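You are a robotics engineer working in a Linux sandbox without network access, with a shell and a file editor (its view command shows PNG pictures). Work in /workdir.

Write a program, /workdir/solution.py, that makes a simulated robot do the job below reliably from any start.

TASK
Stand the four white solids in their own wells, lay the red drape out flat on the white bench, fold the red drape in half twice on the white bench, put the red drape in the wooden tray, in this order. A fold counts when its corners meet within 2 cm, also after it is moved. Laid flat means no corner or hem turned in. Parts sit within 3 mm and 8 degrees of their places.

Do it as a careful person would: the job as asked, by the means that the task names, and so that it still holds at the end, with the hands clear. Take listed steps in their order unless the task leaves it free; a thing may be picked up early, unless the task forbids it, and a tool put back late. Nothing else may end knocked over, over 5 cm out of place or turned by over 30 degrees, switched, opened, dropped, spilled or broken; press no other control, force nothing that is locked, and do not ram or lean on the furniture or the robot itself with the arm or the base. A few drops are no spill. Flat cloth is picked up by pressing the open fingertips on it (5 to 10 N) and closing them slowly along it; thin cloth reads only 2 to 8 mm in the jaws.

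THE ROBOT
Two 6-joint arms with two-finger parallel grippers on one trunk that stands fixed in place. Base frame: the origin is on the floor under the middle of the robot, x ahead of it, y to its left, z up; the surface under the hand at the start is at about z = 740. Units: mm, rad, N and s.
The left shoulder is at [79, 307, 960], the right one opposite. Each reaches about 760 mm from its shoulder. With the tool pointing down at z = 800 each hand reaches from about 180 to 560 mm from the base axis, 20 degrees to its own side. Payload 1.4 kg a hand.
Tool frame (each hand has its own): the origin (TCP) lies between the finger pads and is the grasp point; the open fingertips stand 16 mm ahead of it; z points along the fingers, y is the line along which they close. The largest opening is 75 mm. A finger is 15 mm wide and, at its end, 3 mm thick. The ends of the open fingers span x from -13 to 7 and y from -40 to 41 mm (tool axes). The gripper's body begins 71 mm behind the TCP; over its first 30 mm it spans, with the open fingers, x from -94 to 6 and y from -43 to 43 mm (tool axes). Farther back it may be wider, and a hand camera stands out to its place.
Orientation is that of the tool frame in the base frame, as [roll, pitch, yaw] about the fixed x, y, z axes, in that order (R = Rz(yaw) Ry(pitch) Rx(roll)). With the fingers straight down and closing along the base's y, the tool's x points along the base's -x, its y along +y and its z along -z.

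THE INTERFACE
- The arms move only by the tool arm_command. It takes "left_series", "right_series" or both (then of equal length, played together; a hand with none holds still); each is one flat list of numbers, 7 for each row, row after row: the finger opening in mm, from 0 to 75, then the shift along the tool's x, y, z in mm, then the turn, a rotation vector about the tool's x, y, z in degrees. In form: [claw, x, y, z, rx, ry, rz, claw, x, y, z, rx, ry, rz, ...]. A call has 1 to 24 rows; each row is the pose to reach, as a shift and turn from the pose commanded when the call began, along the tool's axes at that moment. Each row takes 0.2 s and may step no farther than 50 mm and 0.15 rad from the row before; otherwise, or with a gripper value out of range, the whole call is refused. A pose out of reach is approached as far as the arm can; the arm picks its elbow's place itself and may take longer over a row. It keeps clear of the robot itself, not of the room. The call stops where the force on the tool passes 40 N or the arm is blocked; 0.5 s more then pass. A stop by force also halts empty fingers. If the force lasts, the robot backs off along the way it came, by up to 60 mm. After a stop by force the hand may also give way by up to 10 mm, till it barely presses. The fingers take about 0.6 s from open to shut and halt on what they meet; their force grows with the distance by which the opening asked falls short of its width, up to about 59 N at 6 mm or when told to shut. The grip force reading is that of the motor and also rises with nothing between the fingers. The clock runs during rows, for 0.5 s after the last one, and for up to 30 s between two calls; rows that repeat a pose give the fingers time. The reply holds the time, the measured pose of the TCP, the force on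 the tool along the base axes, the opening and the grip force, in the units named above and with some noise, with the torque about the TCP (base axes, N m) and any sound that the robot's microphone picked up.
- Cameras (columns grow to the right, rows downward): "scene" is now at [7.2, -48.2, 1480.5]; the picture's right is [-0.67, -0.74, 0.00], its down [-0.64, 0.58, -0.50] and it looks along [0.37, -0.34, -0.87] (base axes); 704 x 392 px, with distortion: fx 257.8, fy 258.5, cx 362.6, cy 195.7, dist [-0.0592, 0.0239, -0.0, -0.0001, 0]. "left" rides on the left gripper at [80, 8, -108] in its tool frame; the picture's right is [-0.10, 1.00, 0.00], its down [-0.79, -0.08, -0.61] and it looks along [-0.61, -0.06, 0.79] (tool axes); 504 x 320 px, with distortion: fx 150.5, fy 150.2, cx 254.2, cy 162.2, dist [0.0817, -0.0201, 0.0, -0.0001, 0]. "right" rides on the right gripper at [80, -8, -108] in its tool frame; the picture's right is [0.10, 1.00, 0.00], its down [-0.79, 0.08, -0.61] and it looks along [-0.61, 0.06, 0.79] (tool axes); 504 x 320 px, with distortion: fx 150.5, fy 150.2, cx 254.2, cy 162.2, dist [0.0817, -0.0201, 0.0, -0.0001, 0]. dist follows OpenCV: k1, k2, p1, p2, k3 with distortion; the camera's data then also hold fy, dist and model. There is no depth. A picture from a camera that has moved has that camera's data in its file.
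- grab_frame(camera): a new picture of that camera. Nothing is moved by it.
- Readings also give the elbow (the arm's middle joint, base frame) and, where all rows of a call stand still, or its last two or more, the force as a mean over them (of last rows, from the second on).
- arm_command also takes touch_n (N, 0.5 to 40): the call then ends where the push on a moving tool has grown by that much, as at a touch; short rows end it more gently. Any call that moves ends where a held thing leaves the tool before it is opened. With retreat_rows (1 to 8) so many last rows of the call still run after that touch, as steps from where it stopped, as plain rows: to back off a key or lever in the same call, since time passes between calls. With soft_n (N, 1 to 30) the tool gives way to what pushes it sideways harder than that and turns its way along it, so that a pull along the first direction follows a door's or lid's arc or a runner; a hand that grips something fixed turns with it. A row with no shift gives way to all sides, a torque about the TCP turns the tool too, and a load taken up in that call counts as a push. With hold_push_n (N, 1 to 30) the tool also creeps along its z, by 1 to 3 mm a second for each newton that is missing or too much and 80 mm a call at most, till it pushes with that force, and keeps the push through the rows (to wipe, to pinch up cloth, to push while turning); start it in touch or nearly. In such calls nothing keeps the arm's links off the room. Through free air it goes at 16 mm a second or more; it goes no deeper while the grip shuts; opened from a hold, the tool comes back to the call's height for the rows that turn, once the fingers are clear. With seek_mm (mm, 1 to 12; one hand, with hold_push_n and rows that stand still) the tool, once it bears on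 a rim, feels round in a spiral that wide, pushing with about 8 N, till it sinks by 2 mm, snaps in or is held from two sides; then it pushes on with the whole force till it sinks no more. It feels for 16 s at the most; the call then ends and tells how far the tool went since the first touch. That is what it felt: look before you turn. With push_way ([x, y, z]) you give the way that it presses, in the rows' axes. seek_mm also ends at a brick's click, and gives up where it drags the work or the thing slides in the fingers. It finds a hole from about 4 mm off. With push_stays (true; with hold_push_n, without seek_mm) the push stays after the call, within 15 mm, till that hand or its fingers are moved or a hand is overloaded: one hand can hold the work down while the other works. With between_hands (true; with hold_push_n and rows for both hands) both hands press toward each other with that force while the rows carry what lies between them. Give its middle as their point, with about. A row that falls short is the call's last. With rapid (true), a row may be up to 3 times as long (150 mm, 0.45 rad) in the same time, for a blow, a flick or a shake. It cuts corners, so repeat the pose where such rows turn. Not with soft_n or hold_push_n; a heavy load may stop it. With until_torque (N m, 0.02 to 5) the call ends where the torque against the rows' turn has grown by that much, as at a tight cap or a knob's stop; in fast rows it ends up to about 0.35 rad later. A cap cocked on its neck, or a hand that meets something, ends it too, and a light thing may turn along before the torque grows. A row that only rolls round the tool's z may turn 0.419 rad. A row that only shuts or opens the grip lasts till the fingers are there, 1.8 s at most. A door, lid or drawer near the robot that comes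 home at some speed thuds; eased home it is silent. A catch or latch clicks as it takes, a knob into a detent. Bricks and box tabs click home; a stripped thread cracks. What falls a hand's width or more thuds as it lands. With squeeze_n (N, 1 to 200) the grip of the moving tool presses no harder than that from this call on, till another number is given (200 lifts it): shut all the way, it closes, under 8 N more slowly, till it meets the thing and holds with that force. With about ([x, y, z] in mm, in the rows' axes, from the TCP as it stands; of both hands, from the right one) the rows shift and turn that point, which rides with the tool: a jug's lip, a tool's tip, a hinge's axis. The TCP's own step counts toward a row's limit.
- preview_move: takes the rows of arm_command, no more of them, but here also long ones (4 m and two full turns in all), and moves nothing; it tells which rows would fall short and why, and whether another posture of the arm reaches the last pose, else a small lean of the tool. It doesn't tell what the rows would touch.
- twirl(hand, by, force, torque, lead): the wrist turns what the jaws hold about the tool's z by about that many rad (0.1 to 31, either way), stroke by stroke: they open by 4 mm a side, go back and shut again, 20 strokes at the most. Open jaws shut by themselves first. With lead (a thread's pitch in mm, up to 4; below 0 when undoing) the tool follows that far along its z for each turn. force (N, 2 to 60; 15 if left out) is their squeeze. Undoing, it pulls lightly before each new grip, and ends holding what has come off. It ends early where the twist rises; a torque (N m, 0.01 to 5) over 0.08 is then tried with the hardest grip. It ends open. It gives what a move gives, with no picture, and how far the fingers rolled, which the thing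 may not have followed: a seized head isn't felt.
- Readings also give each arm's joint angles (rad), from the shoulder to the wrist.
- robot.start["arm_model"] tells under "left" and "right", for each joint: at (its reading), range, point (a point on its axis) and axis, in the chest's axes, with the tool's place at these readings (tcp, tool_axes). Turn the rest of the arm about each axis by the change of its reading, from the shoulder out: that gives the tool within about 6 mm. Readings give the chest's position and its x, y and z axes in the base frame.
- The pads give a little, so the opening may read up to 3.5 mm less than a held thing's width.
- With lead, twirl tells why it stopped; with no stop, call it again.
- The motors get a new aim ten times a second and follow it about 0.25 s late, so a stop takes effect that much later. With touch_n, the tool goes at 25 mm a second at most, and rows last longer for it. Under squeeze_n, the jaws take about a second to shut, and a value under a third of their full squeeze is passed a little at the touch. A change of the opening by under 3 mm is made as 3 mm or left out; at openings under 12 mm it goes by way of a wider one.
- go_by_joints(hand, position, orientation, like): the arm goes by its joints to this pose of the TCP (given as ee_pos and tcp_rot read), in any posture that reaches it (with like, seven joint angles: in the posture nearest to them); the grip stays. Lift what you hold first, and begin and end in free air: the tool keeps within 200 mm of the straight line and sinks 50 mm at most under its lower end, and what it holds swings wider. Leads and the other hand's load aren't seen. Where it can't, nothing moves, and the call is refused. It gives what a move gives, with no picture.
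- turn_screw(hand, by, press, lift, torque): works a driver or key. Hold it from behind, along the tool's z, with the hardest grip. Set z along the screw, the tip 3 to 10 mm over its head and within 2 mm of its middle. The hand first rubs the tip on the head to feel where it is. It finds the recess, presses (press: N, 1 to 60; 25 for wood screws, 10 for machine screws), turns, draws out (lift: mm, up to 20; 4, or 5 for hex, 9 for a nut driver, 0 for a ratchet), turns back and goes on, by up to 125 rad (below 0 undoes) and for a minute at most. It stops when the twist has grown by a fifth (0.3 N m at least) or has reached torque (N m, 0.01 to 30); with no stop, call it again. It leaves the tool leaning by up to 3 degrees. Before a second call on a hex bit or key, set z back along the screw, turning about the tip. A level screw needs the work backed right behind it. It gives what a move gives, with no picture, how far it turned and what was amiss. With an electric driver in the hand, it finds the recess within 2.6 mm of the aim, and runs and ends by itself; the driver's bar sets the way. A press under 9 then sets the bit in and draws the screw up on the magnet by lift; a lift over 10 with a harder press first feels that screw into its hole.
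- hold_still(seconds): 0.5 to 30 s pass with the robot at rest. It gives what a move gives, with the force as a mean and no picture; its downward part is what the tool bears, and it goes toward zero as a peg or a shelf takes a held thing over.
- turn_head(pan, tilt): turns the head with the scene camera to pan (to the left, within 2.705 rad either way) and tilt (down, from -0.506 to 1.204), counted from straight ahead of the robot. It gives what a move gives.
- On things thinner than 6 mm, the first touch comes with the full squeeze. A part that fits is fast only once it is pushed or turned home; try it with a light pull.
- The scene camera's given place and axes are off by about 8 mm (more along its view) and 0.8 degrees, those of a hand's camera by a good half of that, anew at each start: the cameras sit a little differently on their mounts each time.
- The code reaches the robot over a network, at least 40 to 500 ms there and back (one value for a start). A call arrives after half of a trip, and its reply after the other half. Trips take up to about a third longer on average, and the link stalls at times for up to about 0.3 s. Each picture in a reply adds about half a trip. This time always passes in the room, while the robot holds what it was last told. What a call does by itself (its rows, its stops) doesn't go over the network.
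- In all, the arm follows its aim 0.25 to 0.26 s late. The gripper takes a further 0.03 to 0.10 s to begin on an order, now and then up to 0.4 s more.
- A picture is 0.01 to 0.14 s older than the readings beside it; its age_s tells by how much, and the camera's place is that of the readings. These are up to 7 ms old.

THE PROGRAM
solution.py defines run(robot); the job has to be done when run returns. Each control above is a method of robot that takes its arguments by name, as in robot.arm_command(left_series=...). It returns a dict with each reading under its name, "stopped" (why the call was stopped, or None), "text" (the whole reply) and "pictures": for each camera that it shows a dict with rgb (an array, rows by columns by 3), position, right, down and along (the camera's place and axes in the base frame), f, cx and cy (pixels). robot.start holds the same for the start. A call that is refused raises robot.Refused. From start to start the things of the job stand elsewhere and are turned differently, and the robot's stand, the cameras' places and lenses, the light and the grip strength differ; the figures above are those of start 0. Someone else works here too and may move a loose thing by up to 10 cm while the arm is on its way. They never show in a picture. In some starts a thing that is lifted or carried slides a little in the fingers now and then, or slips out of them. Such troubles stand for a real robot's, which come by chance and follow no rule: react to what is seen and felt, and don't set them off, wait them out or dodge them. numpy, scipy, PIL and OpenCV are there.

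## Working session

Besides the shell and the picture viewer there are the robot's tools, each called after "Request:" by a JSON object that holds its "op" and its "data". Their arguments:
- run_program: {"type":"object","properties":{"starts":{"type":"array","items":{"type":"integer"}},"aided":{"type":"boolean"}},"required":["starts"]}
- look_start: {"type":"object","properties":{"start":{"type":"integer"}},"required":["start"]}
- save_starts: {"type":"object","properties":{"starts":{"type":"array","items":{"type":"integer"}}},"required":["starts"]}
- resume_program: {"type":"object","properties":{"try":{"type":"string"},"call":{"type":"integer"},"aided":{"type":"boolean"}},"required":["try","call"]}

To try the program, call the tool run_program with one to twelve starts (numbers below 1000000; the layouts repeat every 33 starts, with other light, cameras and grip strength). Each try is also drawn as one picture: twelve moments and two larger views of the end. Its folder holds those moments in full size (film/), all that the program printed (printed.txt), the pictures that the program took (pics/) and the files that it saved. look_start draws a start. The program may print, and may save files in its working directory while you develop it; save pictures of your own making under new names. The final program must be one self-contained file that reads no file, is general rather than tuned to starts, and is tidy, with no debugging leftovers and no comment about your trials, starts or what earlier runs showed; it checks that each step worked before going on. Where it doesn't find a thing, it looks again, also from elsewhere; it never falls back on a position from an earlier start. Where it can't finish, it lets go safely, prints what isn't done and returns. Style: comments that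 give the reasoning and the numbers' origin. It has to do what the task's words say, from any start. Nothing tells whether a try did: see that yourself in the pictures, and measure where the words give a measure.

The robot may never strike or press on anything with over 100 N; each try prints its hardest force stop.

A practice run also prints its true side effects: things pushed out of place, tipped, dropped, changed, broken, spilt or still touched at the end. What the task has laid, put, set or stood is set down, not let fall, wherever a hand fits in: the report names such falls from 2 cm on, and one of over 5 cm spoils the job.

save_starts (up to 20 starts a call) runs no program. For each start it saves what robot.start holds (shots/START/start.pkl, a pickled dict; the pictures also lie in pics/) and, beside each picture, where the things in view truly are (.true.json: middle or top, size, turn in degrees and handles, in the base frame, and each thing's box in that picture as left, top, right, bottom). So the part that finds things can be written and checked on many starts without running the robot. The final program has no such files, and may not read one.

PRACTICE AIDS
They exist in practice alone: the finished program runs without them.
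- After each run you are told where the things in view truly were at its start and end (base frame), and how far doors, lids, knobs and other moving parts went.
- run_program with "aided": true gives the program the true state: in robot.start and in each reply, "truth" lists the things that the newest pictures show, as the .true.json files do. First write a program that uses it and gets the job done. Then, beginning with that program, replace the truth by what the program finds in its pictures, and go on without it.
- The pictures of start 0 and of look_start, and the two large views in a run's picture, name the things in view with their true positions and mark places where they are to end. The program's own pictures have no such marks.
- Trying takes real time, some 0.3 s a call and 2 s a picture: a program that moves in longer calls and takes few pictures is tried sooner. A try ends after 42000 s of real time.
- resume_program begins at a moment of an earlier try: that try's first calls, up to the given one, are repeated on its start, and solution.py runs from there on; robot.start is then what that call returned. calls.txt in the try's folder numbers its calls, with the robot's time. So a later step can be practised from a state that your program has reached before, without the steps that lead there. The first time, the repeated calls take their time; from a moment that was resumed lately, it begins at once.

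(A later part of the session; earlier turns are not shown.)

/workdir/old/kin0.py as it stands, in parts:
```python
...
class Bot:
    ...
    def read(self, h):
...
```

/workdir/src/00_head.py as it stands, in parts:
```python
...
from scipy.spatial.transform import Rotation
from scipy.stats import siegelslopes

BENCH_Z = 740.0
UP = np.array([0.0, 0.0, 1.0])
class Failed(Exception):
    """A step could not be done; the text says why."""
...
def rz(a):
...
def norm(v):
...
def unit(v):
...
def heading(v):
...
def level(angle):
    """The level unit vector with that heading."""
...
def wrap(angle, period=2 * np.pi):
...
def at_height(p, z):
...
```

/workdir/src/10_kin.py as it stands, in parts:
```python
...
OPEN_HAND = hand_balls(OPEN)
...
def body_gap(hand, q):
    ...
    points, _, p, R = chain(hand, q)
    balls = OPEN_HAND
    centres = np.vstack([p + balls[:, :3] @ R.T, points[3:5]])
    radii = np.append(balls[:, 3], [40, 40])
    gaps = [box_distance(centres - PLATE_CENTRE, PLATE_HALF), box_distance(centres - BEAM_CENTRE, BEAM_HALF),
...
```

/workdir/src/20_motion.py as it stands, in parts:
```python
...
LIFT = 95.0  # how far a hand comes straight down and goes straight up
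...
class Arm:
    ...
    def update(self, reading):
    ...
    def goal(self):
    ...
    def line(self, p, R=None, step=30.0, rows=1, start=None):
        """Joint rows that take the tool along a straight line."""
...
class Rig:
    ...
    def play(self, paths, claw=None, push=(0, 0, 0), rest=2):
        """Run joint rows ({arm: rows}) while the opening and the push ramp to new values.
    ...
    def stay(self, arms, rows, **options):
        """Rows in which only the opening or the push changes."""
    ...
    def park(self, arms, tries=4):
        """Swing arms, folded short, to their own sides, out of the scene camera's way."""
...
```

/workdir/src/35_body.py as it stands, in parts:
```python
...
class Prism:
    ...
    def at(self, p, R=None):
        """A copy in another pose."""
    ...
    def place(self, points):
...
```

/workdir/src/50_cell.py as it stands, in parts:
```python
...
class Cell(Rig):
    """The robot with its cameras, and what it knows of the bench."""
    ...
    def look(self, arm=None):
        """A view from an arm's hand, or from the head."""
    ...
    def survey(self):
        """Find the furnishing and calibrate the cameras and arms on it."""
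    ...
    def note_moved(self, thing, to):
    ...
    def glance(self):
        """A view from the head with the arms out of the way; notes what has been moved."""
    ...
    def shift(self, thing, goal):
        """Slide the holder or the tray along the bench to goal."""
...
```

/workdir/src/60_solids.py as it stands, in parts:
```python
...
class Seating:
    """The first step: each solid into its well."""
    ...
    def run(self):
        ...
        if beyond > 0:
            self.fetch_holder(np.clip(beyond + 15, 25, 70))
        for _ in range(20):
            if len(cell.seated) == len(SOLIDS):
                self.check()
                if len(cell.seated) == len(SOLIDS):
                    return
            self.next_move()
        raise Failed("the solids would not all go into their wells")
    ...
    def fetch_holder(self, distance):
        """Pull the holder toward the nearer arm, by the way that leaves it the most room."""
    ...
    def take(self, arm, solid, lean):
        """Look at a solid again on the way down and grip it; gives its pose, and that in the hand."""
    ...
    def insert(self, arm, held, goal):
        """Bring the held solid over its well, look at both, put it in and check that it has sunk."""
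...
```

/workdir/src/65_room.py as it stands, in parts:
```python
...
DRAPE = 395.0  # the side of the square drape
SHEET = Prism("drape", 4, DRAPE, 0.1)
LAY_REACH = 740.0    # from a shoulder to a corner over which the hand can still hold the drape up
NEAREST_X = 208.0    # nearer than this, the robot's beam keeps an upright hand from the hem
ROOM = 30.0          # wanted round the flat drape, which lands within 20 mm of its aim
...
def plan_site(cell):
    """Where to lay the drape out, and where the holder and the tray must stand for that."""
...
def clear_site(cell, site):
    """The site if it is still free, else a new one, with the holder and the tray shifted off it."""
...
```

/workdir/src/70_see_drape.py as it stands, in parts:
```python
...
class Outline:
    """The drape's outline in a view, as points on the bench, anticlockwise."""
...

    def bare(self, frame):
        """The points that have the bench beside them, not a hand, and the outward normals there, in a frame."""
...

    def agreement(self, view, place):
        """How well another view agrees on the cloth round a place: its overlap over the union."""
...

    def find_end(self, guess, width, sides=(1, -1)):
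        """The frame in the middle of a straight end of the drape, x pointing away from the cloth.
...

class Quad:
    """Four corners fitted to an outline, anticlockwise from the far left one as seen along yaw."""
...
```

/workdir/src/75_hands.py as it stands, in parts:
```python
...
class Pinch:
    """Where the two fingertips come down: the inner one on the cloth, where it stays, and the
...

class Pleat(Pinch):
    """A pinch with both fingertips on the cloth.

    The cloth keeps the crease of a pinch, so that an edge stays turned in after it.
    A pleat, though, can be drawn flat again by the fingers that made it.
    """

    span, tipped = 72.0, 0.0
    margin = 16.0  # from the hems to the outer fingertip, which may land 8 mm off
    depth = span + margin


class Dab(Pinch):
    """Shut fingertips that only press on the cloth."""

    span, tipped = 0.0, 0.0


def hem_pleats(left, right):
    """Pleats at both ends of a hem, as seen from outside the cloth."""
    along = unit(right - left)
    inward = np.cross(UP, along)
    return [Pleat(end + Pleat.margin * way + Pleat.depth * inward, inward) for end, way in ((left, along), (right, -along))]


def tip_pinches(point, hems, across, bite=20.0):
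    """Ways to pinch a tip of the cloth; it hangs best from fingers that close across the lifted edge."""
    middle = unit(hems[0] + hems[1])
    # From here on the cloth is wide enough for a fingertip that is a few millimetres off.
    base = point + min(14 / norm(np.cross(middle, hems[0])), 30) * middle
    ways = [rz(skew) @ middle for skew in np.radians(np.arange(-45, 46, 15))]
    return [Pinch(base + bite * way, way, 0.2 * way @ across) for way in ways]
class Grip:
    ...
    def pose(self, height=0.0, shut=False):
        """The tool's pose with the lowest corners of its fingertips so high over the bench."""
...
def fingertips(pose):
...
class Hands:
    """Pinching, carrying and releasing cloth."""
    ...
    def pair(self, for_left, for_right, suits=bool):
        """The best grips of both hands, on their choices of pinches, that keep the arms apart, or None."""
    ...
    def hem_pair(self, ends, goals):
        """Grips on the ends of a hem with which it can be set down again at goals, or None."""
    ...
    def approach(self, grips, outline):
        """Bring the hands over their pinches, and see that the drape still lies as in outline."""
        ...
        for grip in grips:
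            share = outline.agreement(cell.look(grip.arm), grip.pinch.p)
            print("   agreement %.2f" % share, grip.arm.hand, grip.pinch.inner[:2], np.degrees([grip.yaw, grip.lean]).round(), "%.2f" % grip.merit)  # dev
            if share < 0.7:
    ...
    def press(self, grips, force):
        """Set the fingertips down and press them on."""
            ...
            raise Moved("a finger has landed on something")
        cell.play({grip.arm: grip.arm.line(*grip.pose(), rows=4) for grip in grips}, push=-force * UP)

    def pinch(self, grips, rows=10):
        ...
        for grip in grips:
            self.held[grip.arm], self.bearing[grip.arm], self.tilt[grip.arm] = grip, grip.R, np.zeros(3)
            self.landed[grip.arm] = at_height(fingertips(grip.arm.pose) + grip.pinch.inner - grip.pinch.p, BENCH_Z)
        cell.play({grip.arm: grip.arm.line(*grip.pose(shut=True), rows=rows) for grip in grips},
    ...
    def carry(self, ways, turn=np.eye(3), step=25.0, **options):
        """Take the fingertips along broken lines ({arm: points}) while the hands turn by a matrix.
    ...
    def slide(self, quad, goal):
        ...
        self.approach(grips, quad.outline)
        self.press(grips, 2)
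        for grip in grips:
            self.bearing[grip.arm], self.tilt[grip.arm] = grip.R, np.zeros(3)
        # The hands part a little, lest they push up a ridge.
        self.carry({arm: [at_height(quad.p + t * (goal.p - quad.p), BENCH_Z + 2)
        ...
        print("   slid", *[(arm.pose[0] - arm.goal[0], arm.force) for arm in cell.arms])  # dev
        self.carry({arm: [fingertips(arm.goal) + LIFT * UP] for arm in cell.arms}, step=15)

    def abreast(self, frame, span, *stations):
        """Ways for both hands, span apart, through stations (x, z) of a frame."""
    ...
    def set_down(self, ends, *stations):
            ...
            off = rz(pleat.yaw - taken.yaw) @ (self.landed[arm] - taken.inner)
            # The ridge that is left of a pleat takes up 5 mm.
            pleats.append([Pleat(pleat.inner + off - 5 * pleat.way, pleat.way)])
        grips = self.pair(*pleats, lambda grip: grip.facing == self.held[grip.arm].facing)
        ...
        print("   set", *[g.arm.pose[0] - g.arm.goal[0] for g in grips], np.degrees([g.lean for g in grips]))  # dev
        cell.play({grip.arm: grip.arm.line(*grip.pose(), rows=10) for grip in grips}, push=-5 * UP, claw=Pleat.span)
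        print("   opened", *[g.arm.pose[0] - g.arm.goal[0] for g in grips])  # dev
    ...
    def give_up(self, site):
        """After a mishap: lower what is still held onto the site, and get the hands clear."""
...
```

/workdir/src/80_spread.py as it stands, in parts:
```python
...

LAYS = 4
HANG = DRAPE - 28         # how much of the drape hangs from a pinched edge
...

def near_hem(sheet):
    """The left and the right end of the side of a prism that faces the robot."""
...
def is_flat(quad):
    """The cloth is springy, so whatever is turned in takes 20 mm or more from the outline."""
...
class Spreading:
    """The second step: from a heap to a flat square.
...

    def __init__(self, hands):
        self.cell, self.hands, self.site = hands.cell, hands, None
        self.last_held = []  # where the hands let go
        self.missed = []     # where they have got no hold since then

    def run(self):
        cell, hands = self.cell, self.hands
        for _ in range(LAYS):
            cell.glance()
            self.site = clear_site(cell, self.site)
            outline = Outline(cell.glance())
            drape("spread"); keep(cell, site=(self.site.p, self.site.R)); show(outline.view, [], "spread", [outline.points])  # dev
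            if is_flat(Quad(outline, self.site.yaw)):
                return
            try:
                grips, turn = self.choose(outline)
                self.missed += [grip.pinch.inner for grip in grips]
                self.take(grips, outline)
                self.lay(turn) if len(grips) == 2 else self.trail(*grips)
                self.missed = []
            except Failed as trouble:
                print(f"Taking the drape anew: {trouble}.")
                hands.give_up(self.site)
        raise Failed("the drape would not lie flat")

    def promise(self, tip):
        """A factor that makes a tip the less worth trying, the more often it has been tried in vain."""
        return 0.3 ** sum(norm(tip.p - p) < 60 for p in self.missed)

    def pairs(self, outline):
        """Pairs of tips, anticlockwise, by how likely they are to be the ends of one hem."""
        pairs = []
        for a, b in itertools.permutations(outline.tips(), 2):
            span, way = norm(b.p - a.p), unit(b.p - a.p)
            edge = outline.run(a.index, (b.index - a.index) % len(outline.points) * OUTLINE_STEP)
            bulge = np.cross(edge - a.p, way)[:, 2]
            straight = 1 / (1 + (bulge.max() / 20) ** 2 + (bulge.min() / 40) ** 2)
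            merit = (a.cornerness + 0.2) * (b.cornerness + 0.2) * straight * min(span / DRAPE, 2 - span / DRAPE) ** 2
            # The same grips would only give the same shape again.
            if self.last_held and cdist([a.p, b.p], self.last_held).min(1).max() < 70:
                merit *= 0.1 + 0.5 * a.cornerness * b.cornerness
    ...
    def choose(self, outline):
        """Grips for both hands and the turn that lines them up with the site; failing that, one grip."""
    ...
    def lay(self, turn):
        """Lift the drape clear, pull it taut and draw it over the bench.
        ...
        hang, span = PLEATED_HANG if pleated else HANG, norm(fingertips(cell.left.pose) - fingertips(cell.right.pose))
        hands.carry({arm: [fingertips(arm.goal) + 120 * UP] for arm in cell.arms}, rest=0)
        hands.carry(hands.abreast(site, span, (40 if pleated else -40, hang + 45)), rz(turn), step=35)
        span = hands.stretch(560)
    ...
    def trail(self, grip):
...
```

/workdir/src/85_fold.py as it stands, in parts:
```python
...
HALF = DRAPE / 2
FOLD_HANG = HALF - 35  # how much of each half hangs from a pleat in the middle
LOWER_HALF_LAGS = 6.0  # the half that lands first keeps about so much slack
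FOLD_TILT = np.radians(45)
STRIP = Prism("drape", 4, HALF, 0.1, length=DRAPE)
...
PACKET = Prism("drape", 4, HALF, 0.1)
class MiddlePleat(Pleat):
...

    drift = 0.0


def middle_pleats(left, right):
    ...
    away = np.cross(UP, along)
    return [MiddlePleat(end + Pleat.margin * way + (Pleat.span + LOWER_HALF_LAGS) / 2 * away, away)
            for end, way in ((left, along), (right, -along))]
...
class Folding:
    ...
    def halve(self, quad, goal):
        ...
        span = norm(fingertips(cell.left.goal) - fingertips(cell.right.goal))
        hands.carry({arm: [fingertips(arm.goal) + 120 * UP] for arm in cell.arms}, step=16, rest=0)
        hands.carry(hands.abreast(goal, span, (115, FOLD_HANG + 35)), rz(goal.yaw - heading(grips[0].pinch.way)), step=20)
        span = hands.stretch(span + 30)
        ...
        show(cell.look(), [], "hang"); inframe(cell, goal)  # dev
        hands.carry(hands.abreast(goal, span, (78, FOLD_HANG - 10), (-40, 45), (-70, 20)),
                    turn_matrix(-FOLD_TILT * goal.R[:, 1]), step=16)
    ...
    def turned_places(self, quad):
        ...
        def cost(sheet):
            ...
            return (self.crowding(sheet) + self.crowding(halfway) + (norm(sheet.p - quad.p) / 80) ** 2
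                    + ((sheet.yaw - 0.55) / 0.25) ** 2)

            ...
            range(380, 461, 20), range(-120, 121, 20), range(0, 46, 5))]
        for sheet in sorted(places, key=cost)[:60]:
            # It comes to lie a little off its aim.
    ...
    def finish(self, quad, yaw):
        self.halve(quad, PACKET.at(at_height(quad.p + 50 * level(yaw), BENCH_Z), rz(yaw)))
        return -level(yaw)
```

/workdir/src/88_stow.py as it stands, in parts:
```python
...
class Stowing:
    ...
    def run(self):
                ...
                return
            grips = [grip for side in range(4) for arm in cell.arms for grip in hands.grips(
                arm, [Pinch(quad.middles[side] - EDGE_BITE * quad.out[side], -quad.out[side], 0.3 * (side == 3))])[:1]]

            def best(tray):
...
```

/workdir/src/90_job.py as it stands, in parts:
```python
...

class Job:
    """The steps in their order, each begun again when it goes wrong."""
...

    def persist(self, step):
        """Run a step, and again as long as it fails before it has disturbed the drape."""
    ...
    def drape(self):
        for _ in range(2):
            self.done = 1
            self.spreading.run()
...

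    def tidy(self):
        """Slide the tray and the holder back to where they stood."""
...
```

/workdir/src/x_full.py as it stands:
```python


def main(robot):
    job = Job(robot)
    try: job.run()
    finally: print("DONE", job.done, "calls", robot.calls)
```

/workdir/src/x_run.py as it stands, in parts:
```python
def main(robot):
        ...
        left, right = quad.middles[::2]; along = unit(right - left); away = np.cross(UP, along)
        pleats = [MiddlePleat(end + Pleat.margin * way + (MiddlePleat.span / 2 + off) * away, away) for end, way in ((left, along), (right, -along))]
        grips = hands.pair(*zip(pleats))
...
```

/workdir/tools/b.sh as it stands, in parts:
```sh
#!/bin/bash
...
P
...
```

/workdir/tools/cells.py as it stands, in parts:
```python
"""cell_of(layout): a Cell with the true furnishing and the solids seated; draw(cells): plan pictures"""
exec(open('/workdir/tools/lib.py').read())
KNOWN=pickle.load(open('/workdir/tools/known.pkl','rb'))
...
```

```bash
cd /workdir && python3 - <<'E'
import sys; sys.path.insert(0,'/workdir/tools')
from sub import *
f='10_kin.py'
sub(f,'''    balls = OPEN_HAND
    centres = np.vstack([p + balls[:, :3] @ R.T, points[3:5]])
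    radii = np.append(balls[:, 3], [40, 40])''','''    centres = np.vstack([p + OPEN_HAND[:, :3] @ R.T, points[3:5]])
    radii = np.append(OPEN_HAND[:, 3], [40, 40])''')
sub('00_head.py','from scipy.stats import siegelslopes\n','')
f='70_see_drape.py'
between(f,'    def bare(self','    def agreement','''    def lack(self, place):
        """How far a place lies outside the outline."""
        return -cv2.pointPolygonTest(np.float32(self.points[:, :2]), tuple(place[:2]), True)

''')
between(f,'    def find_end','class Quad','\n')
sub('65_room.py','NEAREST_X = 208.0','NEAREST_X = 214.0')
f='75_hands.py'
between(f,'class Pleat(','def hem_pleats','''class Pleat(Pinch):
    """A pinch with both fingertips on the cloth.

    The cloth keeps the crease of a pinch, so that an edge stays turned in after it.
    A pleat, though, can be drawn flat again by the fingers that made it.
    """

    span, tipped = 56.0, 0.0  # a wider one leaves a second fold outside the fingers
    margin = 16.0  # from the hems to the outer fingertip, which may land 8 mm off
    depth = span + margin


class DrawnPleat(Pleat):
    """The fingers open wider than they began, to draw the pleat taut."""

    span = 70.0


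class Dab(Pinch):
    """Shut fingertips that only press on the cloth."""

    span, tipped = 0.0, 0.0


class Comb(Dab):
    """Fingertips a little apart that hold the cloth down or stroke over it."""

    span = 24.0


''')
sub(f,'''            # The ridge that is left of a pleat takes up 5 mm.
            pleats.append([Pleat(pleat.inner + off - 5 * pleat.way, pleat.way)])''','''            pleats.append([DrawnPleat(pleat.inner + off, pleat.way)])''')
sub(f,'claw=Pleat.span)','claw=DrawnPleat.span)')
sub(f,'''            share = outline.agreement(cell.look(grip.arm), grip.pinch.p)
''','''            view = cell.look(grip.arm)
            share = outline.agreement(view, grip.pinch.p)
            if share < 0.7 or grip.pinch.drift == 0: show(view, [], "approach", [outline.points, grip.pinch.p, grip.pinch.inner])  # dev
''')
sub(f,'''        cell.play({grip.arm: grip.arm.line(*grip.pose(), rows=4) for grip in grips}, push=-force * UP)
''','''        if grips[0].pinch.drift == 0: print("   hover", *[arm.pose[0] - arm.goal[0] for arm in arms])  # dev
        cell.play({grip.arm: grip.arm.line(*grip.pose(), rows=4) for grip in grips}, push=-force * UP)
        for grip in grips:
            self.bearing[grip.arm], self.tilt[grip.arm] = grip.R, np.zeros(3)
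''')
sub(f,'''            self.held[grip.arm], self.bearing[grip.arm], self.tilt[grip.arm] = grip, grip.R, np.zeros(3)
''','''            self.held[grip.arm] = grip
''')
sub(f,'''        self.press(grips, 2)
        for grip in grips:
            self.bearing[grip.arm], self.tilt[grip.arm] = grip.R, np.zeros(3)
''','''        self.press(grips, 2)
''')
sub(f,'''        self.carry({arm: [fingertips(arm.goal) + LIFT * UP] for arm in cell.arms}, step=15)

''','''        self.raise_both(LIFT)

    def raise_both(self, height, rest=2):
        self.carry({arm: [fingertips(arm.goal) + height * UP] for arm in self.cell.arms}, step=16, rest=rest)

    def stroke(self, outline, start, end):
        """Hold the drape down with one hand and stroke over it with the other; tells whether they reach."""
        cell, way = self.cell, unit(end - start)

        def combs(places, skews=(-0.5, 0.0, 0.5)):
            ways = [rz(np.pi / 2 + skew) @ way for skew in skews]
            return [Comb(p + Comb.span / 2 * across, across) for p in places for across in ways]

        def kind(grip):
            return grip.pinch.yaw, grip.facing, grip.lean

        holds = combs([p for p in start - np.outer((130, 190, 250, 310), way) if outline.lack(p) < -25],
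                      np.arange(4) * np.pi / 4)
        for arm, other in itertools.permutations(sorted(cell.arms, key=lambda arm: norm(end - arm.shoulder))):
            kinds, choices = set(map(kind, self.grips(arm, combs([end])))), {arm: combs([start]), other: holds}
            grips = holds and kinds and self.pair(choices[cell.left], choices[cell.right],
                                                  lambda grip: grip.arm is other or kind(grip) in kinds)
            if grips:
                self.approach(grips, outline)
                self.press(grips, 1.5)
                cell.stay([other], 2, push=-9 * UP, rest=1)
                self.carry({arm: [fingertips(arm.goal) + end - start]}, step=10, push=-1.5 * UP)
                print("   stroked", *[(a.pose[0] - a.goal[0], a.force) for a in (arm, other)])  # dev
                self.carry({arm: [fingertips(arm.goal) + 25 * UP]}, rest=0)
                self.raise_both(LIFT, rest=0)
                return True
        return False

''')
f='80_spread.py'
between(f,'LAYS = 4','def near_hem','''ROUNDS = 45  # of laying and stroking together
HANG = DRAPE - 28          # how much of the drape hangs from a pinched edge
PLEATED_HANG = DRAPE - 64  # and from a pleated hem


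''')
between(f,'    def __init__(self, hands):','    def promise','''    def __init__(self, hands):
        self.cell, self.hands, self.site = hands.cell, hands, None
        self.last_held = []  # where the hands let go
        self.missed = []     # where they have got no hold since then
        self.stroked = []    # and where they have stroked over the hem

    def run(self):
        cell, hands = self.cell, self.hands
        for _ in range(ROUNDS):
            view, site = cell.glance(), self.site
            self.site = clear_site(cell, site)
            quad = Quad(Outline(view if self.site is site else cell.glance()), self.site.yaw)
            drape("spread"); keep(cell, site=(self.site.p, self.site.R)); show(quad.outline.view, [], "spread", [quad.outline.points])  # dev
            try:
                if self.smooth(quad):
                    continue
                if is_flat(quad):
                    return
                grips, turn = self.choose(quad.outline)
                self.missed += [grip.pinch.inner for grip in grips]
                self.take(grips, quad.outline)
                self.stroked = []
                self.lay(turn) if len(grips) == 2 else self.trail(*grips)
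                self.missed = []
            except Failed as trouble:
                print(f"Taking the drape anew: {trouble}.")
                hands.give_up(self.site)
        raise Failed("the drape would not lie flat")

    def smooth(self, quad):
        """Stroke out over the worst flaw of a drape that lies nearly flat; tells whether that was done.

        Flaws are where it falls short of the square over its best side. The far corners count in
        any case: they have been pinched, and from the head a corner that stands up looks flat.
        """
        outline = quad.outline
        best = (abs(quad.lengths - DRAPE) + quad.waves + quad.blunt + np.roll(quad.blunt, -1)).argmin()
        square = SHEET.at(quad.middles[best] - DRAPE / 2 * quad.out[best], rz(heading(quad.out[best])))
        flaws = []
        for side, along in itertools.product(np.arange(4) * np.pi / 2, (-0.5, 0.0, 0.5, 1.0)):
            p = square.place(rz(side) @ [DRAPE / 2, along * DRAPE / 2, 0])
            way = square.R @ level(side + (along == 1) * np.pi / 4)
            lack, is_new = max(0.0, outline.lack(p)), all(norm(p - old) > 50 for old in self.stroked)
            # What is turned in farther than this, or is tucked under, needs the drape laid anew.
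            if lack > (85 if is_new else 40):
                return False
            if is_new and (lack > 16 or along == 1 and way @ self.site.R[:, 0] > 0):
                flaws.append((lack, p, way))
        print("   flaws", *[(round(lack), p[:2].round()) for lack, p, way in flaws])  # dev
        for lack, p, way in sorted(flaws, key=first, reverse=True):
            self.stroked.append(p)
            if self.hands.stroke(outline, p - max(80, 2 * lack + 35) * way, p + 12 * way):
                return True
        return False

''')
sub(f,'''        hands.carry({arm: [fingertips(arm.goal) + 120 * UP] for arm in cell.arms}, rest=0)
''','''        hands.raise_both(120, rest=0)
''')
f='85_fold.py'
sub(f,'''FOLD_HANG = HALF - 35  # how much of each half hangs from a pleat in the middle
LOWER_HALF_LAGS = 6.0  # the half that lands first keeps about so much slack
''','''FOLD_HANG = HALF - 22  # how much of each half hangs from a pleat in the middle
''')
sub(f,'    drift = 0.0\n','    span, drift = 48.0, 0.0\n')
sub(f,'(Pleat.span + LOWER_HALF_LAGS) / 2','MiddlePleat.span / 2')
sub(f,'''        hands.carry({arm: [fingertips(arm.goal) + 120 * UP] for arm in cell.arms}, step=16, rest=0)
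''','''        hands.raise_both(120, rest=0)
''')
sub(f,'(-40, 45), (-70, 20))','(-52, 45), (-82, 20))')
sub(f,'''        self.halve(quad, PACKET.at(at_height(quad.p + 50 * level(yaw), BENCH_Z), rz(yaw)))
        return -level(yaw)''','''        yaw = max(yaw, 0.6)  # the new fold is to face the tray as far as the arms allow
        self.halve(quad, PACKET.at(at_height(quad.p + 50 * level(yaw), BENCH_Z), rz(yaw)))
        return -level(yaw)''')
f='88_stow.py'
sub(f,'''            grips = [grip for side in range(4) for arm in cell.arms for grip in hands.grips(
                arm, [Pinch(quad.middles[side] - EDGE_BITE * quad.out[side], -quad.out[side], 0.3 * (side == 3))])[:1]]
''','''            # Only the last fold wraps all four layers.
            pinch = Pinch(quad.middles[3] - EDGE_BITE * quad.out[3], -quad.out[3])
            grips = [grip for arm in cell.arms for grip in hands.grips(arm, [pinch])[:1]]
''')
f='90_job.py'
between(f,'class Job','    def persist','''STEPS = ["stand the solids in their wells", "lay the drape out flat", "fold the drape twice",
         "put the drape in the tray"]
ATTEMPTS = 3


class Job:
    """The steps in their order, each begun again when it goes wrong."""

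    def __init__(self, robot):
        self.cell = Cell(robot)
        self.hands = Hands(self.cell)
        self.seating, self.spreading = Seating(self.cell), Spreading(self.hands)
        self.done = 0  # how many of the steps

''')
sub(f,'''        for _ in range(2):
            self.done = 1''','''        for _ in range(ATTEMPTS):
            self.done = 1''')
between(f,'    def tidy',None,'''    def work(self):
        self.cell.survey()
        self.seating.run()
        print("SEATED call", SPY[0].calls, "real %.0f" % (time.time() - T0)); keep(self.cell)  # dev
        self.drape()

    def free_hands(self):
        """After a step has been given up: let go of what is still held, and stand clear."""
        if any(arm.claw == 0 for arm in self.cell.arms):
            self.hands.give_up(self.spreading.site)
        self.cell.park(self.cell.arms)

    def put_back(self, thing):
        """Slide the tray or the holder back to where it stood."""
        cell, home = self.cell, self.cell.homes.get(thing and thing.name)
        if home:
            cell.glance()
            if norm(thing.p - home.p) > 30 or abs(wrap(thing.yaw - home.yaw)) > 0.3:
                cell.shift(thing, home)
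                if thing is cell.holder and self.done:
                    self.seating.finish()

    def run(self):
        cell = self.cell
        for part in (self.work, self.free_hands, lambda: self.put_back(cell.tray),
                     lambda: self.put_back(cell.holder), self.free_hands):
            try:
                part()
            except (Failed, cell.robot.Refused) as trouble:
                print(f"Giving this up: {trouble}.")
                print(traceback.format_exc())  # dev
        print("Not done: " + "; ".join(STEPS[self.done:]) + "." if self.done < len(STEPS) else "All steps are done.")


def run(robot):
    Job(robot).run()
''')
f='60_solids.py'
sub(f,'''            self.fetch_holder(np.clip(beyond + 15, 25, 70))
        for _ in range(20):''','''            self.fetch_holder(np.clip(beyond + 15, 25, 70))
        self.finish()

    def finish(self):
        """Go on till every solid is seen to sit in its well."""
        cell = self.cell
        for _ in range(20):''')
open('/workdir/src/x_full.py','w').write('''

def main(robot):
    globals().update(ATTEMPTS=1, ROUNDS=14)
    job = Job(robot)
    try: job.run()
    finally: print("DONE", job.done, "calls", robot.calls)
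''')
E
cat > tools/check_sites.py <<'E'
exec(open('/workdir/tools/cells.py').read())
import builtins
def print(*a): pass
out={}; ims=[]
for s in map(int,sys.argv[1:]):
    t=time.time(); c=cell_of(s); h=Hands(c); msg=[s]
    for a in c.arms: a.wall = c.bench.R[:, 0], c.bench.R[:, 0] @ c.bench.p + c.bench.across / 2
    try:
        site,goals=plan_site(c); msg+=['site',site.p[:2],round(np.degrees(site.yaw)),*[(g.p-k.p)[:2].round() for k,g in goals.items()]]
        for k,g in goals.items(): c.note_moved(k,g)
        P=site.place(site.corners[:4]); m=(P+np.roll(P,-1,0))/2
        L=lambda g: g and [round(np.degrees(x.lean)) for x in g]
        msg+=['hem',L(h.hem_pair(near_hem(site),near_hem(site))),'mid',L(h.pair(*zip(middle_pleats(m[0],m[2]))))]
        f=Folding(h,site); got=[]
        f.halve=lambda q,goal: got.append(goal); f.quad=lambda y: None; f.first(); st=got[0]
        msg+=['strip',st.p[:2],'%.1f'%f.crowding(st)]
        class Q: p=st.p; out=[st.R[:,1]]
        g=next(f.turned_places(Q),None); msg+=['turned',g and (g.p[:2],round(np.degrees(g.yaw)),'%.1f'%f.crowding(g))]
        out[s]=site,goals,st,g
        ims.append(plan_picture(c,[(site,(0,0,255)),(st,(0,160,0))]+[(g,(200,0,200))]*bool(g)))
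    except Failed as e: msg.append(e)
    builtins.print(*msg,'%.0fs'%(time.time()-t),flush=True)
ims+=[ims[0]*0]*(-len(ims)%3)
cv2.imwrite('/workdir/v/a%s.png'%sys.argv[1],np.vstack([np.hstack(ims[i:i+3]) for i in range(0,len(ims),3)]))
E
(OMP_NUM_THREADS=1 python3 tools/check_sites.py 0 4 7 12 16 20 24 30 1 2 3 5 > /tmp/a.txt 2>&1 & OMP_NUM_THREADS=1 python3 tools/check_sites.py 6 8 9 10 11 13 14 15 17 18 19 21 22 23 25 26 27 28 29 31 32 > /tmp/b.txt 2>&1; wait); cat /tmp/a.txt /tmp/b.txt | sed 's/array//g; s/\. / /g; s/\.\]/]/g'
```

```text
0 site [ 420 -240] 0 [ 84 -24] [-52 -35] hem [0, 0] mid [15, 0] strip [ 420 -180] 0.0 turned (([ 420., -180]), 40, '0.2') 2s
4 site [ 460 -320] 15 [36 84] [-35 -17] hem [20, 0] mid [30, 10] strip [ 430 -220] 0.0 turned (([ 440., -220]), 30, '0.0') 2s
7 site [ 420 -280] 0 [ 72 108] [-69 -35] hem [0, 0] mid [25, 0] strip [ 420 -190] 0.0 turned (([ 420., -210]), 35, '0.2') 6s
12 site [ 430 -320] 0 [0 0] [-156    0] hem [10, 0] mid [35, 0] strip [ 420 -220] 0.0 turned (([ 440., -260]), 30, '0.0') 2s
16 site [ 420 -310] 0 [0 0] [-69   0] hem [5, 0] mid [30, 0] strip [ 420 -220] 0.1 turned (([ 420., -320]), 35, '0.2') 2s
20 site [ 420 -280] 0 [72 72] [-139   17] hem [0, 0] mid [25, 0] strip [ 420 -200] 0.0 turned (([ 440., -200]), 30, '0.0') 2s
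24 site [ 420 -350] 0 [24 60] [-121  -17] hem [15, 0] mid [40, 0] strip [ 420 -250] 0.0 turned (([ 440., -290]), 35, '0.0') 2s
30 site [ 420 -270] 0 [180  60] [-17   0] hem [0, 0] mid [20, 0] strip [ 420 -250] 0.0 turned (([ 440., -290]), 35, '0.0') 2s
1 site [460 160] -5 [0 0] [0 0] hem [0, 0] mid [0, 5] strip [420 150] 0.0 turned None 3s
2 site [450 200] -5 [0 0] [   0 -208] hem [0, 0] mid [0, 10] strip [420 180] 0.0 turned None 4s
3 site [440 110] 0 [0 0] [0 0] hem [0, 0] mid [0, 0] strip [420  90] 0.0 turned (([420., 110]), 20, '0.3') 3s
5 site [460  70] -5 [0 0] [   0 -208] hem [0, 0] mid [0, 0] strip [420  50] 0.0 turned (([420.,  90]), 20, '0.3') 3s
6 site [440  80] 0 [0 0] [   0 -139] hem [0, 0] mid [0, 0] strip [420  50] 0.0 turned (([420.,  90]), 20, '0.3') 3s
8 site [450 150] -5 [0 0] [ -87 -191] hem [0, 0] mid [5, 0] strip [420 140] 0.0 turned (([420., 160]), 15, '0.0') 16s
9 site [440  90] 0 [0 0] [   0 -191] hem [0, 0] mid [0, 0] strip [420  70] 0.0 turned (([420., 110]), 20, '0.3') 3s
10 site [440 140] 0 [0 0] [   0 -173] hem [0, 0] mid [0, 0] strip [420 120] 0.0 turned (([420., 120]), 15, '0.0') 4s
11 site [450 190] -5 [0 0] [0 0] hem [0, 0] mid [0, 10] strip [420 180] 0.0 turned None 3s
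13 site [470 130] -5 [0 0] [  0 -69] hem [0, 0] mid [0, 0] strip [420 110] 0.0 turned (([420., 110]), 20, '0.3') 3s
14 site [440  60] 0 [0 0] [   0 -156] hem [0, 0] mid [0, 0] strip [420  40] 0.0 turned (([420.,  80]), 20, '0.3') 3s
15 site [470  90] -10 [0 0] [ -35 -121] hem [0, 0] mid [0, 0] strip [420  80] 0.0 turned (([420., 100]), 20, '0.3') 3s
17 site [440 150] 0 [0 0] [  0 -69] hem [0, 0] mid [0, 0] strip [420 130] 0.0 turned (([420., 130]), 15, '0.0') 4s
18 site [440 120] 0 [0 0] [   0 -139] hem [0, 0] mid [0, 0] strip [420 100] 0.0 turned (([420., 140]), 15, '0.0') 3s
19 site [440 130] 0 [0 0] [   0 -121] hem [0, 0] mid [0, 0] strip [420 110] 0.0 turned (([420., 130]), 15, '0.0') 4s
21 site [440 140] 0 [0 0] [   0 -121] hem [0, 0] mid [0, 0] strip [420 120] 0.0 turned (([420., 140]), 15, '0.0') 3s
22 site [470  40] -5 [0 0] [-104 -208] hem [0, 0] mid [0, 0] strip [420  30] 0.0 turned (([420.,  70]), 20, '0.3') 11s
23 site [460 110] -5 [0 0] [  0 -69] hem [0, 0] mid [0, 0] strip [420  90] 0.0 turned (([420., 110]), 20, '0.3') 3s
25 site [450 230] -5 [0 0] [   0 -104] hem [0, 0] mid [0, 15] strip [420 210] 0.0 turned None 4s
26 site [440 110] 0 [0 0] [   0 -104] hem [0, 0] mid [0, 0] strip [420 100] 0.0 turned (([420., 120]), 15, '0.0') 4s
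27 site [450 190] -5 [0 0] [   0 -121] hem [0, 0] mid [0, 10] strip [420 180] 0.0 turned None 4s
28 site [450 220] -5 [0 0] [-17 -87] hem [0, 0] mid [5, 15] strip [420 210] 0.0 turned None 4s
29 site [440 110] 0 [0 0] [   0 -139] hem [0, 0] mid [0, 0] strip [420 100] 0.0 turned (([420., 120]), 15, '0.0') 3s
31 site [440  40] 0 [0 0] [   0 -191] hem [0, 0] mid [0, 0] strip [420  30] 0.0 turned (([420.,  70]), 20, '0.3') 4s
32 site [460  40] -5 [0 0] [-52 -69] hem [0, 0] mid [0, 0] strip [420  30] 0.0 turned (([420.,  70]), 20, '0.3') 3s
```

```bash
cd /workdir && python3 - <<'E'
import sys; sys.path.insert(0,'/workdir/tools')
from sub import *
f='85_fold.py'
sub(f,'''+ ((sheet.yaw - 0.55) / 0.25) ** 2)''','''+ ((sheet.yaw - 0.5) / 0.25) ** 2 + (max(0.0, sheet.p[1] - 40) / 70) ** 2)''')
sub(f,'key=cost)[:60]','key=cost)[:200]')
E
OMP_NUM_THREADS=1 python3 tools/check_sites.py 1 2 11 25 27 28 3 | sed 's/array//g; s/\. / /g; s/\.\]/]/g'; tools/b.sh x_dev.py x_full.py; cat tools/sum.sh
```

```text
1 site [460 160] -5 [0 0] [0 0] hem [0, 0] mid [0, 5] strip [420 150] 0.0 turned (([420., 170]), 15, '0.0') 2s
2 site [450 200] -5 [0 0] [   0 -208] hem [0, 0] mid [0, 10] strip [420 180] 0.0 turned (([420., 160]), 15, '0.0') 2s
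11 site [450 190] -5 [0 0] [0 0] hem [0, 0] mid [0, 10] strip [420 180] 0.0 turned (([420., 200]), 10, '0.0') 2s
25 site [450 230] -5 [0 0] [   0 -104] hem [0, 0] mid [0, 15] strip [420 210] 0.0 turned (([420., 210]), 10, '0.0') 3s
27 site [450 190] -5 [0 0] [   0 -121] hem [0, 0] mid [0, 10] strip [420 180] 0.0 turned (([420., 180]), 10, '0.0') 3s
28 site [450 220] -5 [0 0] [-17 -87] hem [0, 0] mid [5, 15] strip [420 210] 0.0 turned (([420., 210]), 10, '0.0') 3s
3 site [440 110] 0 [0 0] [0 0] hem [0, 0] mid [0, 0] strip [420  90] 0.0 turned (([420., 110]), 20, '0.3') 1s
2836 lines
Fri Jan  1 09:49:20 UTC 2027
#!/bin/bash
# sum.sh RUN: the main events of each start
cd /workdir; for d in runs/$1_start*; do echo "== $d"; grep -E "^[A-Z][a-z]|SEATED|GAPS|DONE|Error|Failed:|^shift|^real" $d/log.txt | grep -vE "^Traceback|^During" | sed 's/ hand out of reach, approached as far as the arm can: row [0-9]* (row [0-9]*//; s/stopped in row [0-9]* //; s/the force on the tool passed its limit at//; s/(the readings.*//; s/; the commanded.*//; s/  */ /g; s/Taking the drape anew/anew/' | cut -c1-${2:-130} | uniq | head -${3:-40}; grep -E "DRAPE spread|^GAPS1" $d/log.txt | sed 's/.*open \([0-9.]*\).*/\1/; s/^GAPS1.*/|/' | tr '\n' ' '; echo; done
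```

Request:
{"op": "run_program", "data": {"starts": [110,111], "aided": true}}

```text
start 110: the program ran to its end; ended at 1166 s after 556 calls; force stops 0; side effects: none; picture: runs/081_start110/film.png
truly, at the start (base frame, mm): wooden holder middle [488.0, 548.0, 752.0], turned -85.0 degrees; white cube middle [242.0, 462.0, 768.0], turned -160.0 degrees; white cylinder middle [314.0, 493.0, 783.0], turned -144.0 degrees; white six-sided prism middle [353.0, 572.0, 776.0], turned 12.0 degrees; white ball middle [222.0, 594.0, 774.0], turned -88.0 degrees; red drape middle [423.0, 275.0, 759.0], its own corners [[461.0, 298.0, 740.0], [354.0, 370.0, 741.0], [413.0, 244.0, 743.0], [533.0, 193.0, 741.0]], 21% lying open; white bench top [496.0, 240.0, 740.0], turned 90.0 degrees; drape tray top [355.0, -187.0, 745.0], turned -96.0 degrees; parts board middle [263.0, 554.0, 747.0], turned -88.0 degrees; wooden tray middle [355.0, -187.0, 754.0], turned -96.0 degrees
truly, at the end (base frame, mm): wooden holder middle [488.0, 548.0, 752.0], turned -84.0 degrees; white cube middle [447.0, 582.0, 770.0], turned -175.0 degrees; white cylinder middle [522.0, 590.0, 783.0], turned -175.0 degrees; white six-sided prism middle [530.0, 514.0, 779.0], turned 35.0 degrees; white ball middle [453.0, 507.0, 781.0], turned -31.0 degrees; red drape middle [464.0, 189.0, 743.0], its own corners [[634.0, 359.0, 741.0], [564.0, 19.0, 757.0], [259.0, 15.0, 742.0], [293.0, 390.0, 742.0]], 86% lying open; white bench top [496.0, 240.0, 740.0], turned 90.0 degrees; drape tray top [355.0, -187.0, 745.0], turned -96.0 degrees; parts board middle [263.0, 554.0, 747.0], turned -88.0 degrees

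start 111: the program ran to its end; ended at 1491 s after 673 calls; force stops 0; side effects: none; picture: runs/081_start111/film.png
truly, at the start (base frame, mm): wooden holder middle [694.0, -7.0, 752.0], turned -88.0 degrees; white cube middle [471.0, 70.0, 770.0], turned 42.0 degrees; white cylinder middle [548.0, 86.0, 783.0], turned 43.0 degrees; white six-sided prism middle [617.0, 148.0, 776.0], turned 62.0 degrees; white ball middle [525.0, 169.0, 774.0], turned -136.0 degrees; red drape middle [408.0, -255.0, 760.0], its own corners [[449.0, -245.0, 741.0], [424.0, -126.0, 741.0], [361.0, -336.0, 741.0], [458.0, -386.0, 741.0]], 25% lying open; wooden tray middle [138.0, -466.0, 754.0], turned -143.0 degrees; parts board middle [523.0, 111.0, 747.0], turned -136.0 degrees
truly, at the end (base frame, mm): wooden holder middle [685.0, 14.0, 752.0], turned -85.0 degrees; white cube middle [644.0, 49.0, 770.0], turned 7.0 degrees; white cylinder middle [720.0, 54.0, 783.0], turned 27.0 degrees; white six-sided prism middle [725.0, -21.0, 779.0], turned -25.0 degrees; white ball middle [650.0, -27.0, 781.0], turned -168.0 degrees; red drape middle [465.0, -297.0, 742.0], its own corners [[663.0, -464.0, 743.0], [336.0, -498.0, 741.0], [255.0, -125.0, 742.0], [610.0, -98.0, 741.0]], 90% lying open; white bench top [485.0, -287.0, 740.0], turned 45.0 degrees; drape tray top [133.0, -469.0, 745.0], turned -142.0 degrees; wooden tray middle [133.0, -469.0, 754.0], turned -142.0 degrees
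```

```bash
cd /workdir; tools/sum.sh 081
```

```text
== runs/081_start110
Looking for the cube again: it has slipped out.
SEATED call 182 real 308
anew: the drape has slipped from the fingers.
Giving this up: the drape would not lie flat.
<run_path>.Failed: the drape would not lie flat
Not done: lay the drape out flat; fold the drape twice; put the drape in the tray.
DONE 1 calls 556
real 2636
0.21 0.49 0.57 0.68 0.73 0.68 0.29 0.38 0.4 0.52 0.32 0.65 0.59 0.71 
== runs/081_start111
shift holder [-54.5 -49. ] 0 0.03 right [ 67. -38. 0.] 16.0 50 call 65
shift holder [-15.7 -3.8] 3 0.51 right [ 67. -38. 0.] 16.0 40 call 84
shift holder [-13.5 -2.6] 2 0.52 right [ 67. -38. 0.] 16.0 40 call 100
shift holder [-15.9 -3.2] 2 0.52 right [ 67. -38. 0.] 16.0 40 call 116
Putting the cube back: its well is out of reach now.
shift holder [-32. -27.] 0 0.79 right [-38. -38. 20.] 44.0 50 call 288
SEATED call 334 real 690
shift holder [84. 84.] 0 0.15 left [-38. -38. 20.] 44.0 50 call 337
shift tray [-121.3 17.3] 0 0.85 right [ 35. -137. -2.] 5.0 0 call 353
anew: the drape no longer lies where it was seen.
Giving this up: the drape would not lie flat.
<run_path>.Failed: the drape would not lie flat
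shift tray [119.6 -18.4] 0 0.85 right [ 35. -137. -2.] 5.0 0 call 658
Not done: lay the drape out flat; fold the drape twice; put the drape in the tray.
DONE 1 calls 673
real 2316
0.25 0.66 0.96 0.91 0.9 0.91 0.91 0.92 0.96 0.96 0.91 0.91 0.97 0.9 
```

```bash
cd /workdir && python3 tools/top.py 5 300 290 runs/081_start111/dbg*spread.pkl; sed -n '/SEATED/,$p' runs/081_start111/log.txt | grep -v "refind\|shut \|lack 0.0\|pressed\|^  File\|^    [a-z]" | sed 's/array//g; s/\. / /g; s/\.\]/]/g; s/  */ /g' | cut -c1-170 | head -110
```

```text
SEATED call 334 real 690
site [ 450 -320] 5 5.09 4 [([84., 84]), ([-121.3, 17.3])]
shift holder [84 84] 0 0.15 left [-38 -38 20] 44.0 50 call 337
 width 43.3
shift tray [-121.3 17.3] 0 0.85 right [ 35 -137 -2] 5.0 0 call 353
 width 4.6
 quad [ 412.3 -284.4] len [220.4 283.1 150.3 183.6] blunt [16.9 32.5 7.1 20.3] waves [11.9 23.8 2.2 37.4] area 0.252
DRAPE spread [[449, -245, 741], [424, -126, 741], [361, -336, 741], [458, -386, 741]] open 0.25 top 812.0 call 368 real 766
 pair 0.010 0.00 [([284, -355], 0.1, ''), ([455, -385], 0.2, '3')]
 pair 0.010 0.00 [([455, -385], 0.2, '3'), ([284, -355], 0.1, '')]
 pair 0.009 0.44 [([374, -153], 0.06, ''), ([284, -355], 0.1, '')]
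 pair 0.008 0.15 [([423, -129], 0.04, '1'), ([284, -355], 0.1, '')]
 pair 0.004 0.38 [([423, -129], 0.04, '1'), ([531, -279], 0.01, '')]
 agreement 0.96 left [ 411 -163] [-98 30] 0.54
 agreement 1.00 right [ 318.8 -353.2] [71 0] 0.61
 widths [2.3, 1.9] call 380
 stretch 374 359
 quad [ 499.4 -304.7] len [278.6 381.6 250.9 396.5] blunt [11 1.2 1.8 2.8] waves [ 5.4 6.6 6.9 11.2] area 0.656
DRAPE spread [[350, -125, 741], [617, -92, 741], [533, -463, 741], [387, -508, 741]] open 0.66 top 773.0 call 396 real 927
 pair 0.634 1.00 [([347, -125], 0.68, '0'), ([386, -511], 0.95, '3')]
 agreement 0.98 left [ 420 -133.6] [-84 25] 0.38
 agreement 1.00 right [ 455.9 -487.5] [-84 0] 0.42
 widths [10.6, 11] call 408
 stretch 397 368
 set [-1.1 2.6 -1.9] [-3 4.1 -1.5] [15 0]
 opened [ 3.3 3 -1.5] [ 3.2 3 -1.4]
 quad [ 437.5 -316.8] len [374.7 386.6 400 388.2] blunt [5.2 1.8 4.3 4.2] waves [25 7.7 6 10.6] area 0.964
DRAPE spread [[230, -141, 741], [600, -103, 741], [651, -490, 744], [261, -524, 741]] open 0.96 top 761.0 call 422 real 1048
 flaws (2, ([ 655., -492])) (24, ([620., -98])) (28, ([ 522., -107]))
 agreement 0.98 left [ 363.5 -232.2] [-40 40] 0.29
 agreement 0.98 right [ 601.1 -431.4] [-40 45] 0.25
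 stroked (([1., 8., 0]), ([-14.2, 6.3, 6.2])) (([ 2.9, 1 , -3.7]), ([-2.4, 5.4, 12.2]))
 quad [ 451.3 -319.3] len [393.2 396 377.5 375.3] blunt [ 4.2 2.5 3.8 12.8] waves [ 4.4 4.9 17.2 15.8] area 0.910
DRAPE spread [[230, -130, 741], [622, -123, 742], [660, -490, 741], [291, -520, 741]] open 0.91 top 754.0 call 439 real 1096
 pair 0.990 0.00 [([621, -127], 0.93, '1'), ([229, -130], 0.9, '0')]
 pair 0.990 0.43 [([229, -130], 0.9, '0'), ([621, -127], 0.93, '1')]
 pair 0.666 0.00 [([289, -522], 0.84, '3'), ([661, -494], 0.66, '2')]
 pair 0.666 0.00 [([661, -494], 0.66, '2'), ([289, -522], 0.84, '3')]
 pair 0.653 0.00 [([621, -127], 0.93, '1'), ([661, -494], 0.66, '2')]
 pair 0.462 1.00 [([229, -130], 0.9, '0'), ([289, -522], 0.84, '3')]
 agreement 0.98 left [ 302.4 -135.4] [-81 10] 0.43
 agreement 0.99 right [ 357.6 -495.5] [-81 0] 0.43
 widths [1.5, 11] call 451
 stretch 389 369
 set [ 0.3 4.1 -2 ] [-4.6 1.3 -1.6] [10 0]
 opened [13.6 4.3 -1.4] [ 1.3 -0.6 -1.6]
 quad [ 434.7 -324.5] len [355.9 380.3 411.7 397.8] blunt [ 3.7 4.1 12.6 8.7] waves [ 3.6 33 5.1 5.4] area 0.893
DRAPE spread [[232, -159, 742], [594, -109, 741], [655, -498, 741], [259, -527, 741]] open 0.9 top 759.0 call 463 real 1213
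 flaws (3, ([ 594., -113])) (29, ([ 204., -177])) (50, ([ 220., -274])) (40, ([ 236., -372])) (36, ([ 268., -567])) (23, ([ 365., -551])) (8, ([ 658., -503]))
 agreement 1.00 left [ 323.8 -222.4] [-81 30] 0.36
 agreement 1.00 right [ 361.8 -463.7] [-52 0] 0.44
 stroked (([-2.8, 6.2, -1 ]), ([-6.3, 7.2, 2.9])) (([ 0.2, 2.6, -3.3]), ([-3.8, 7.8, 12.6]))
 quad [ 428.6 -322 ] len [378.7 377.5 398.3 387.9] blunt [3.1 4.9 9.9 6.8] waves [ 6.9 32.6 12.5 5.8] area 0.908
DRAPE spread [[211, -162, 741], [596, -111, 742], [646, -492, 741], [261, -525, 741]] open 0.91 top 760.0 call 480 real 1265
 flaws (6, ([ 595., -110])) (19, ([ 244., -456])) (10, ([ 649., -501]))
 agreement 0.38 left [ 326.4 -266.5] [-82 45] 0.26
Taking the drape anew: the drape no longer lies where it was seen.
 quad [ 428.7 -321.8] len [378.5 377.4 398.9 388.5] blunt [ 3.5 4.9 10 7.1] waves [ 6.2 32.6 12.9 6 ] area 0.909
DRAPE spread [[211, -162, 741], [596, -111, 742], [646, -492, 741], [261, -525, 741]] open 0.91 top 760.0 call 490 real 1284
 flaws (6, ([ 595., -109]))
 pair 0.909 0.00 [([598, -113], 0.82, '1'), ([646, -497], 0.84, '2')]
 pair 0.466 0.00 [([259, -529], 0.46, '3'), ([646, -497], 0.84, '2')]
 pair 0.466 0.00 [([646, -497], 0.84, '2'), ([259, -529], 0.46, '3')]
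 pair 0.113 0.00 [([598, -113], 0.82, '1'), ([209, -165], 0.01, '0')]
 pair 0.113 0.33 [([209, -165], 0.01, '0'), ([598, -113], 0.82, '1')]
 pair 0.108 0.00 [([354, -531], 0, ''), ([646, -497], 0.84, '2')]
 pair 0.108 0.00 [([646, -497], 0.84, '2'), ([354, -531], 0, '')]
 agreement 0.98 left [ 251 -183] [ 40 -25] 0.50
 agreement 0.99 right [ 585.5 -147.7] [ 3 30] 0.56
 widths [2.7, 1.5] call 502
 stretch 387 356
 quad [ 452.6 -310.6] len [363 396.1 391.7 368.1] blunt [2.4 4.3 6.5 8.6] waves [16.1 2.1 1.9 3.8] area 0.921
DRAPE spread [[611, -99, 742], [652, -469, 741], [274, -515, 741], [262, -123, 743]] open 0.92 top 768.0 call 514 real 1428
 flaws (21, ([ 566., -511])) (29, ([ 665., -509])) (20, ([ 659., -311])) (25, ([ 657., -213])) (34, ([ 654., -114]))
 agreement 0.97 left [ 310.7 -221.9] [-88 35] 0.32
 agreement 0.98 right [ 566.5 -204.5] [30 40] 0.29
 stroked (([-19.1, 9.1, -0.6]), ([-19.2, -0.8, 8 ])) (([25.8, 2.6, -2.2]), ([2.9, 1 , 9.3]))
 quad [ 475 -292.4] len [385.5 395.5 398 358.5] blunt [1.9 4.7 7 9.8] waves [13.6 6.5 2.1 10.1] area 0.961
DRAPE spread [[630, -80, 743], [688, -442, 741], [306, -498, 741], [262, -110, 741]] open 0.96 top 757.0 call 531 real 1476
 flaws (10, ([ 695., -459]))
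 pair 0.888 1.00 [([259, -112], 0.97, '3'), ([303, -502], 0.85, '2')]
 agreement 0.97 left [ 332.4 -119.4] [-84 10] 0.43
 agreement 0.99 right [ 373.1 -477.6] [-84 0] 0.42
 widths [1.9, 1.9] call 543
 stretch 386 358
 set [-0.6 0.6 -2.1] [-5.2 4.4 -0.9] [10 0]
 opened [ 3.9 1.2 -1.5] [ 1.2 3.2 -1.6]
 quad [ 446.7 -325.7] len [392.6 386.8 381 378.1] blunt [ 6.2 2.9 1.8 11.8] waves [10.6 13.4 2 2.9] area 0.956
DRAPE spread [[620, -120, 741], [645, -492, 741], [260, -519, 741], [234, -142, 741]] open 0.96 top 755.0 call 558 real 1718
 flaws (38, ([ 240., -437])) (29, ([ 243., -536])) (16, ([ 539., -527])) (16, ([ 638., -524])) (7, ([ 626., -129]))
 agreement 0.98 left [ 362.1 -248.2] [-43 45] 0.26
 agreement 0.91 right [ 587.7 -460.7] [-43 45] 0.25
 stroked (([0.8, 6.9, 0.4]), ([-11.6, 3.6, 6 ])) (([ 1.4, 0.8, -3.2]), ([ 0.2, -0.7, 10.1]))
 quad [ 449.2 -326.7] len [391.9 388.7 379.9 359.7] blunt [ 3.3 2.7 3.9 18.2] waves [16.6 7.7 17.7 13.7] area 0.911
DRAPE spread [[624, -140, 746], [646, -491, 741], [279, -514, 745], [238, -128, 741]] open 0.91 top 754.0 call 575 real 1801
 flaws (21, ([ 670., -477])) (27, ([ 660., -378])) (19, ([ 649., -280])) (65, ([629., -84])) (38, ([530., -94])) (21, ([ 432., -104]))
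 agreement 0.97 left [ 430.8 -190.7] [-55 40] 0.30
 agreement 1.00 right [ 455.5 -325.1] [6 0] 0.45
 stroked (([-1 , -1.9, -1.2]), ([ 3.6, -5.4, -1.7])) (([-3.7, -0.3, -2.9]), ([-2.6, -0.8, 12.9]))
 quad [ 447.2 -323 ] len [382.6 388.8 381.6 373.5] blunt [ 4.3 1.8 5.2 18.7] waves [15.7 5.6 16.9 12.7] area 0.913
DRAPE spread [[615, -129, 744], [646, -491, 741], [279, -513, 745], [237, -127, 741]] open 0.91 top 754.0 call 592 real 1869
 pair 0.438 1.00 [([234, -127], 0.89, '3'), ([280, -516], 0.84, '2')]
 agreement 0.99 left [ 307.8 -134.2] [-83 10] 0.43
 agreement 0.99 right [ 349.9 -491.9] [-83 0] 0.43
 widths [1.9, 1.9] call 604
 stretch 384 357
 set [-2.5 3 -1.5] [-2.9 1.7 -1 ] [15 0]
 opened [ 4.2 3.3 -1.3] [ 4.2 -3.3 -2 ]
 quad [ 449.3 -321.4] len [396.3 394 390.7 385.7] blunt [ 5.2 3.1 7.9 14.3] waves [5.7 3 7.4 6.8] area 0.974
DRAPE spread [[617, -111, 741], [662, -485, 741], [290, -527, 741], [227, -140, 741]] open 0.97 top 753.0 call 617 real 2073
```

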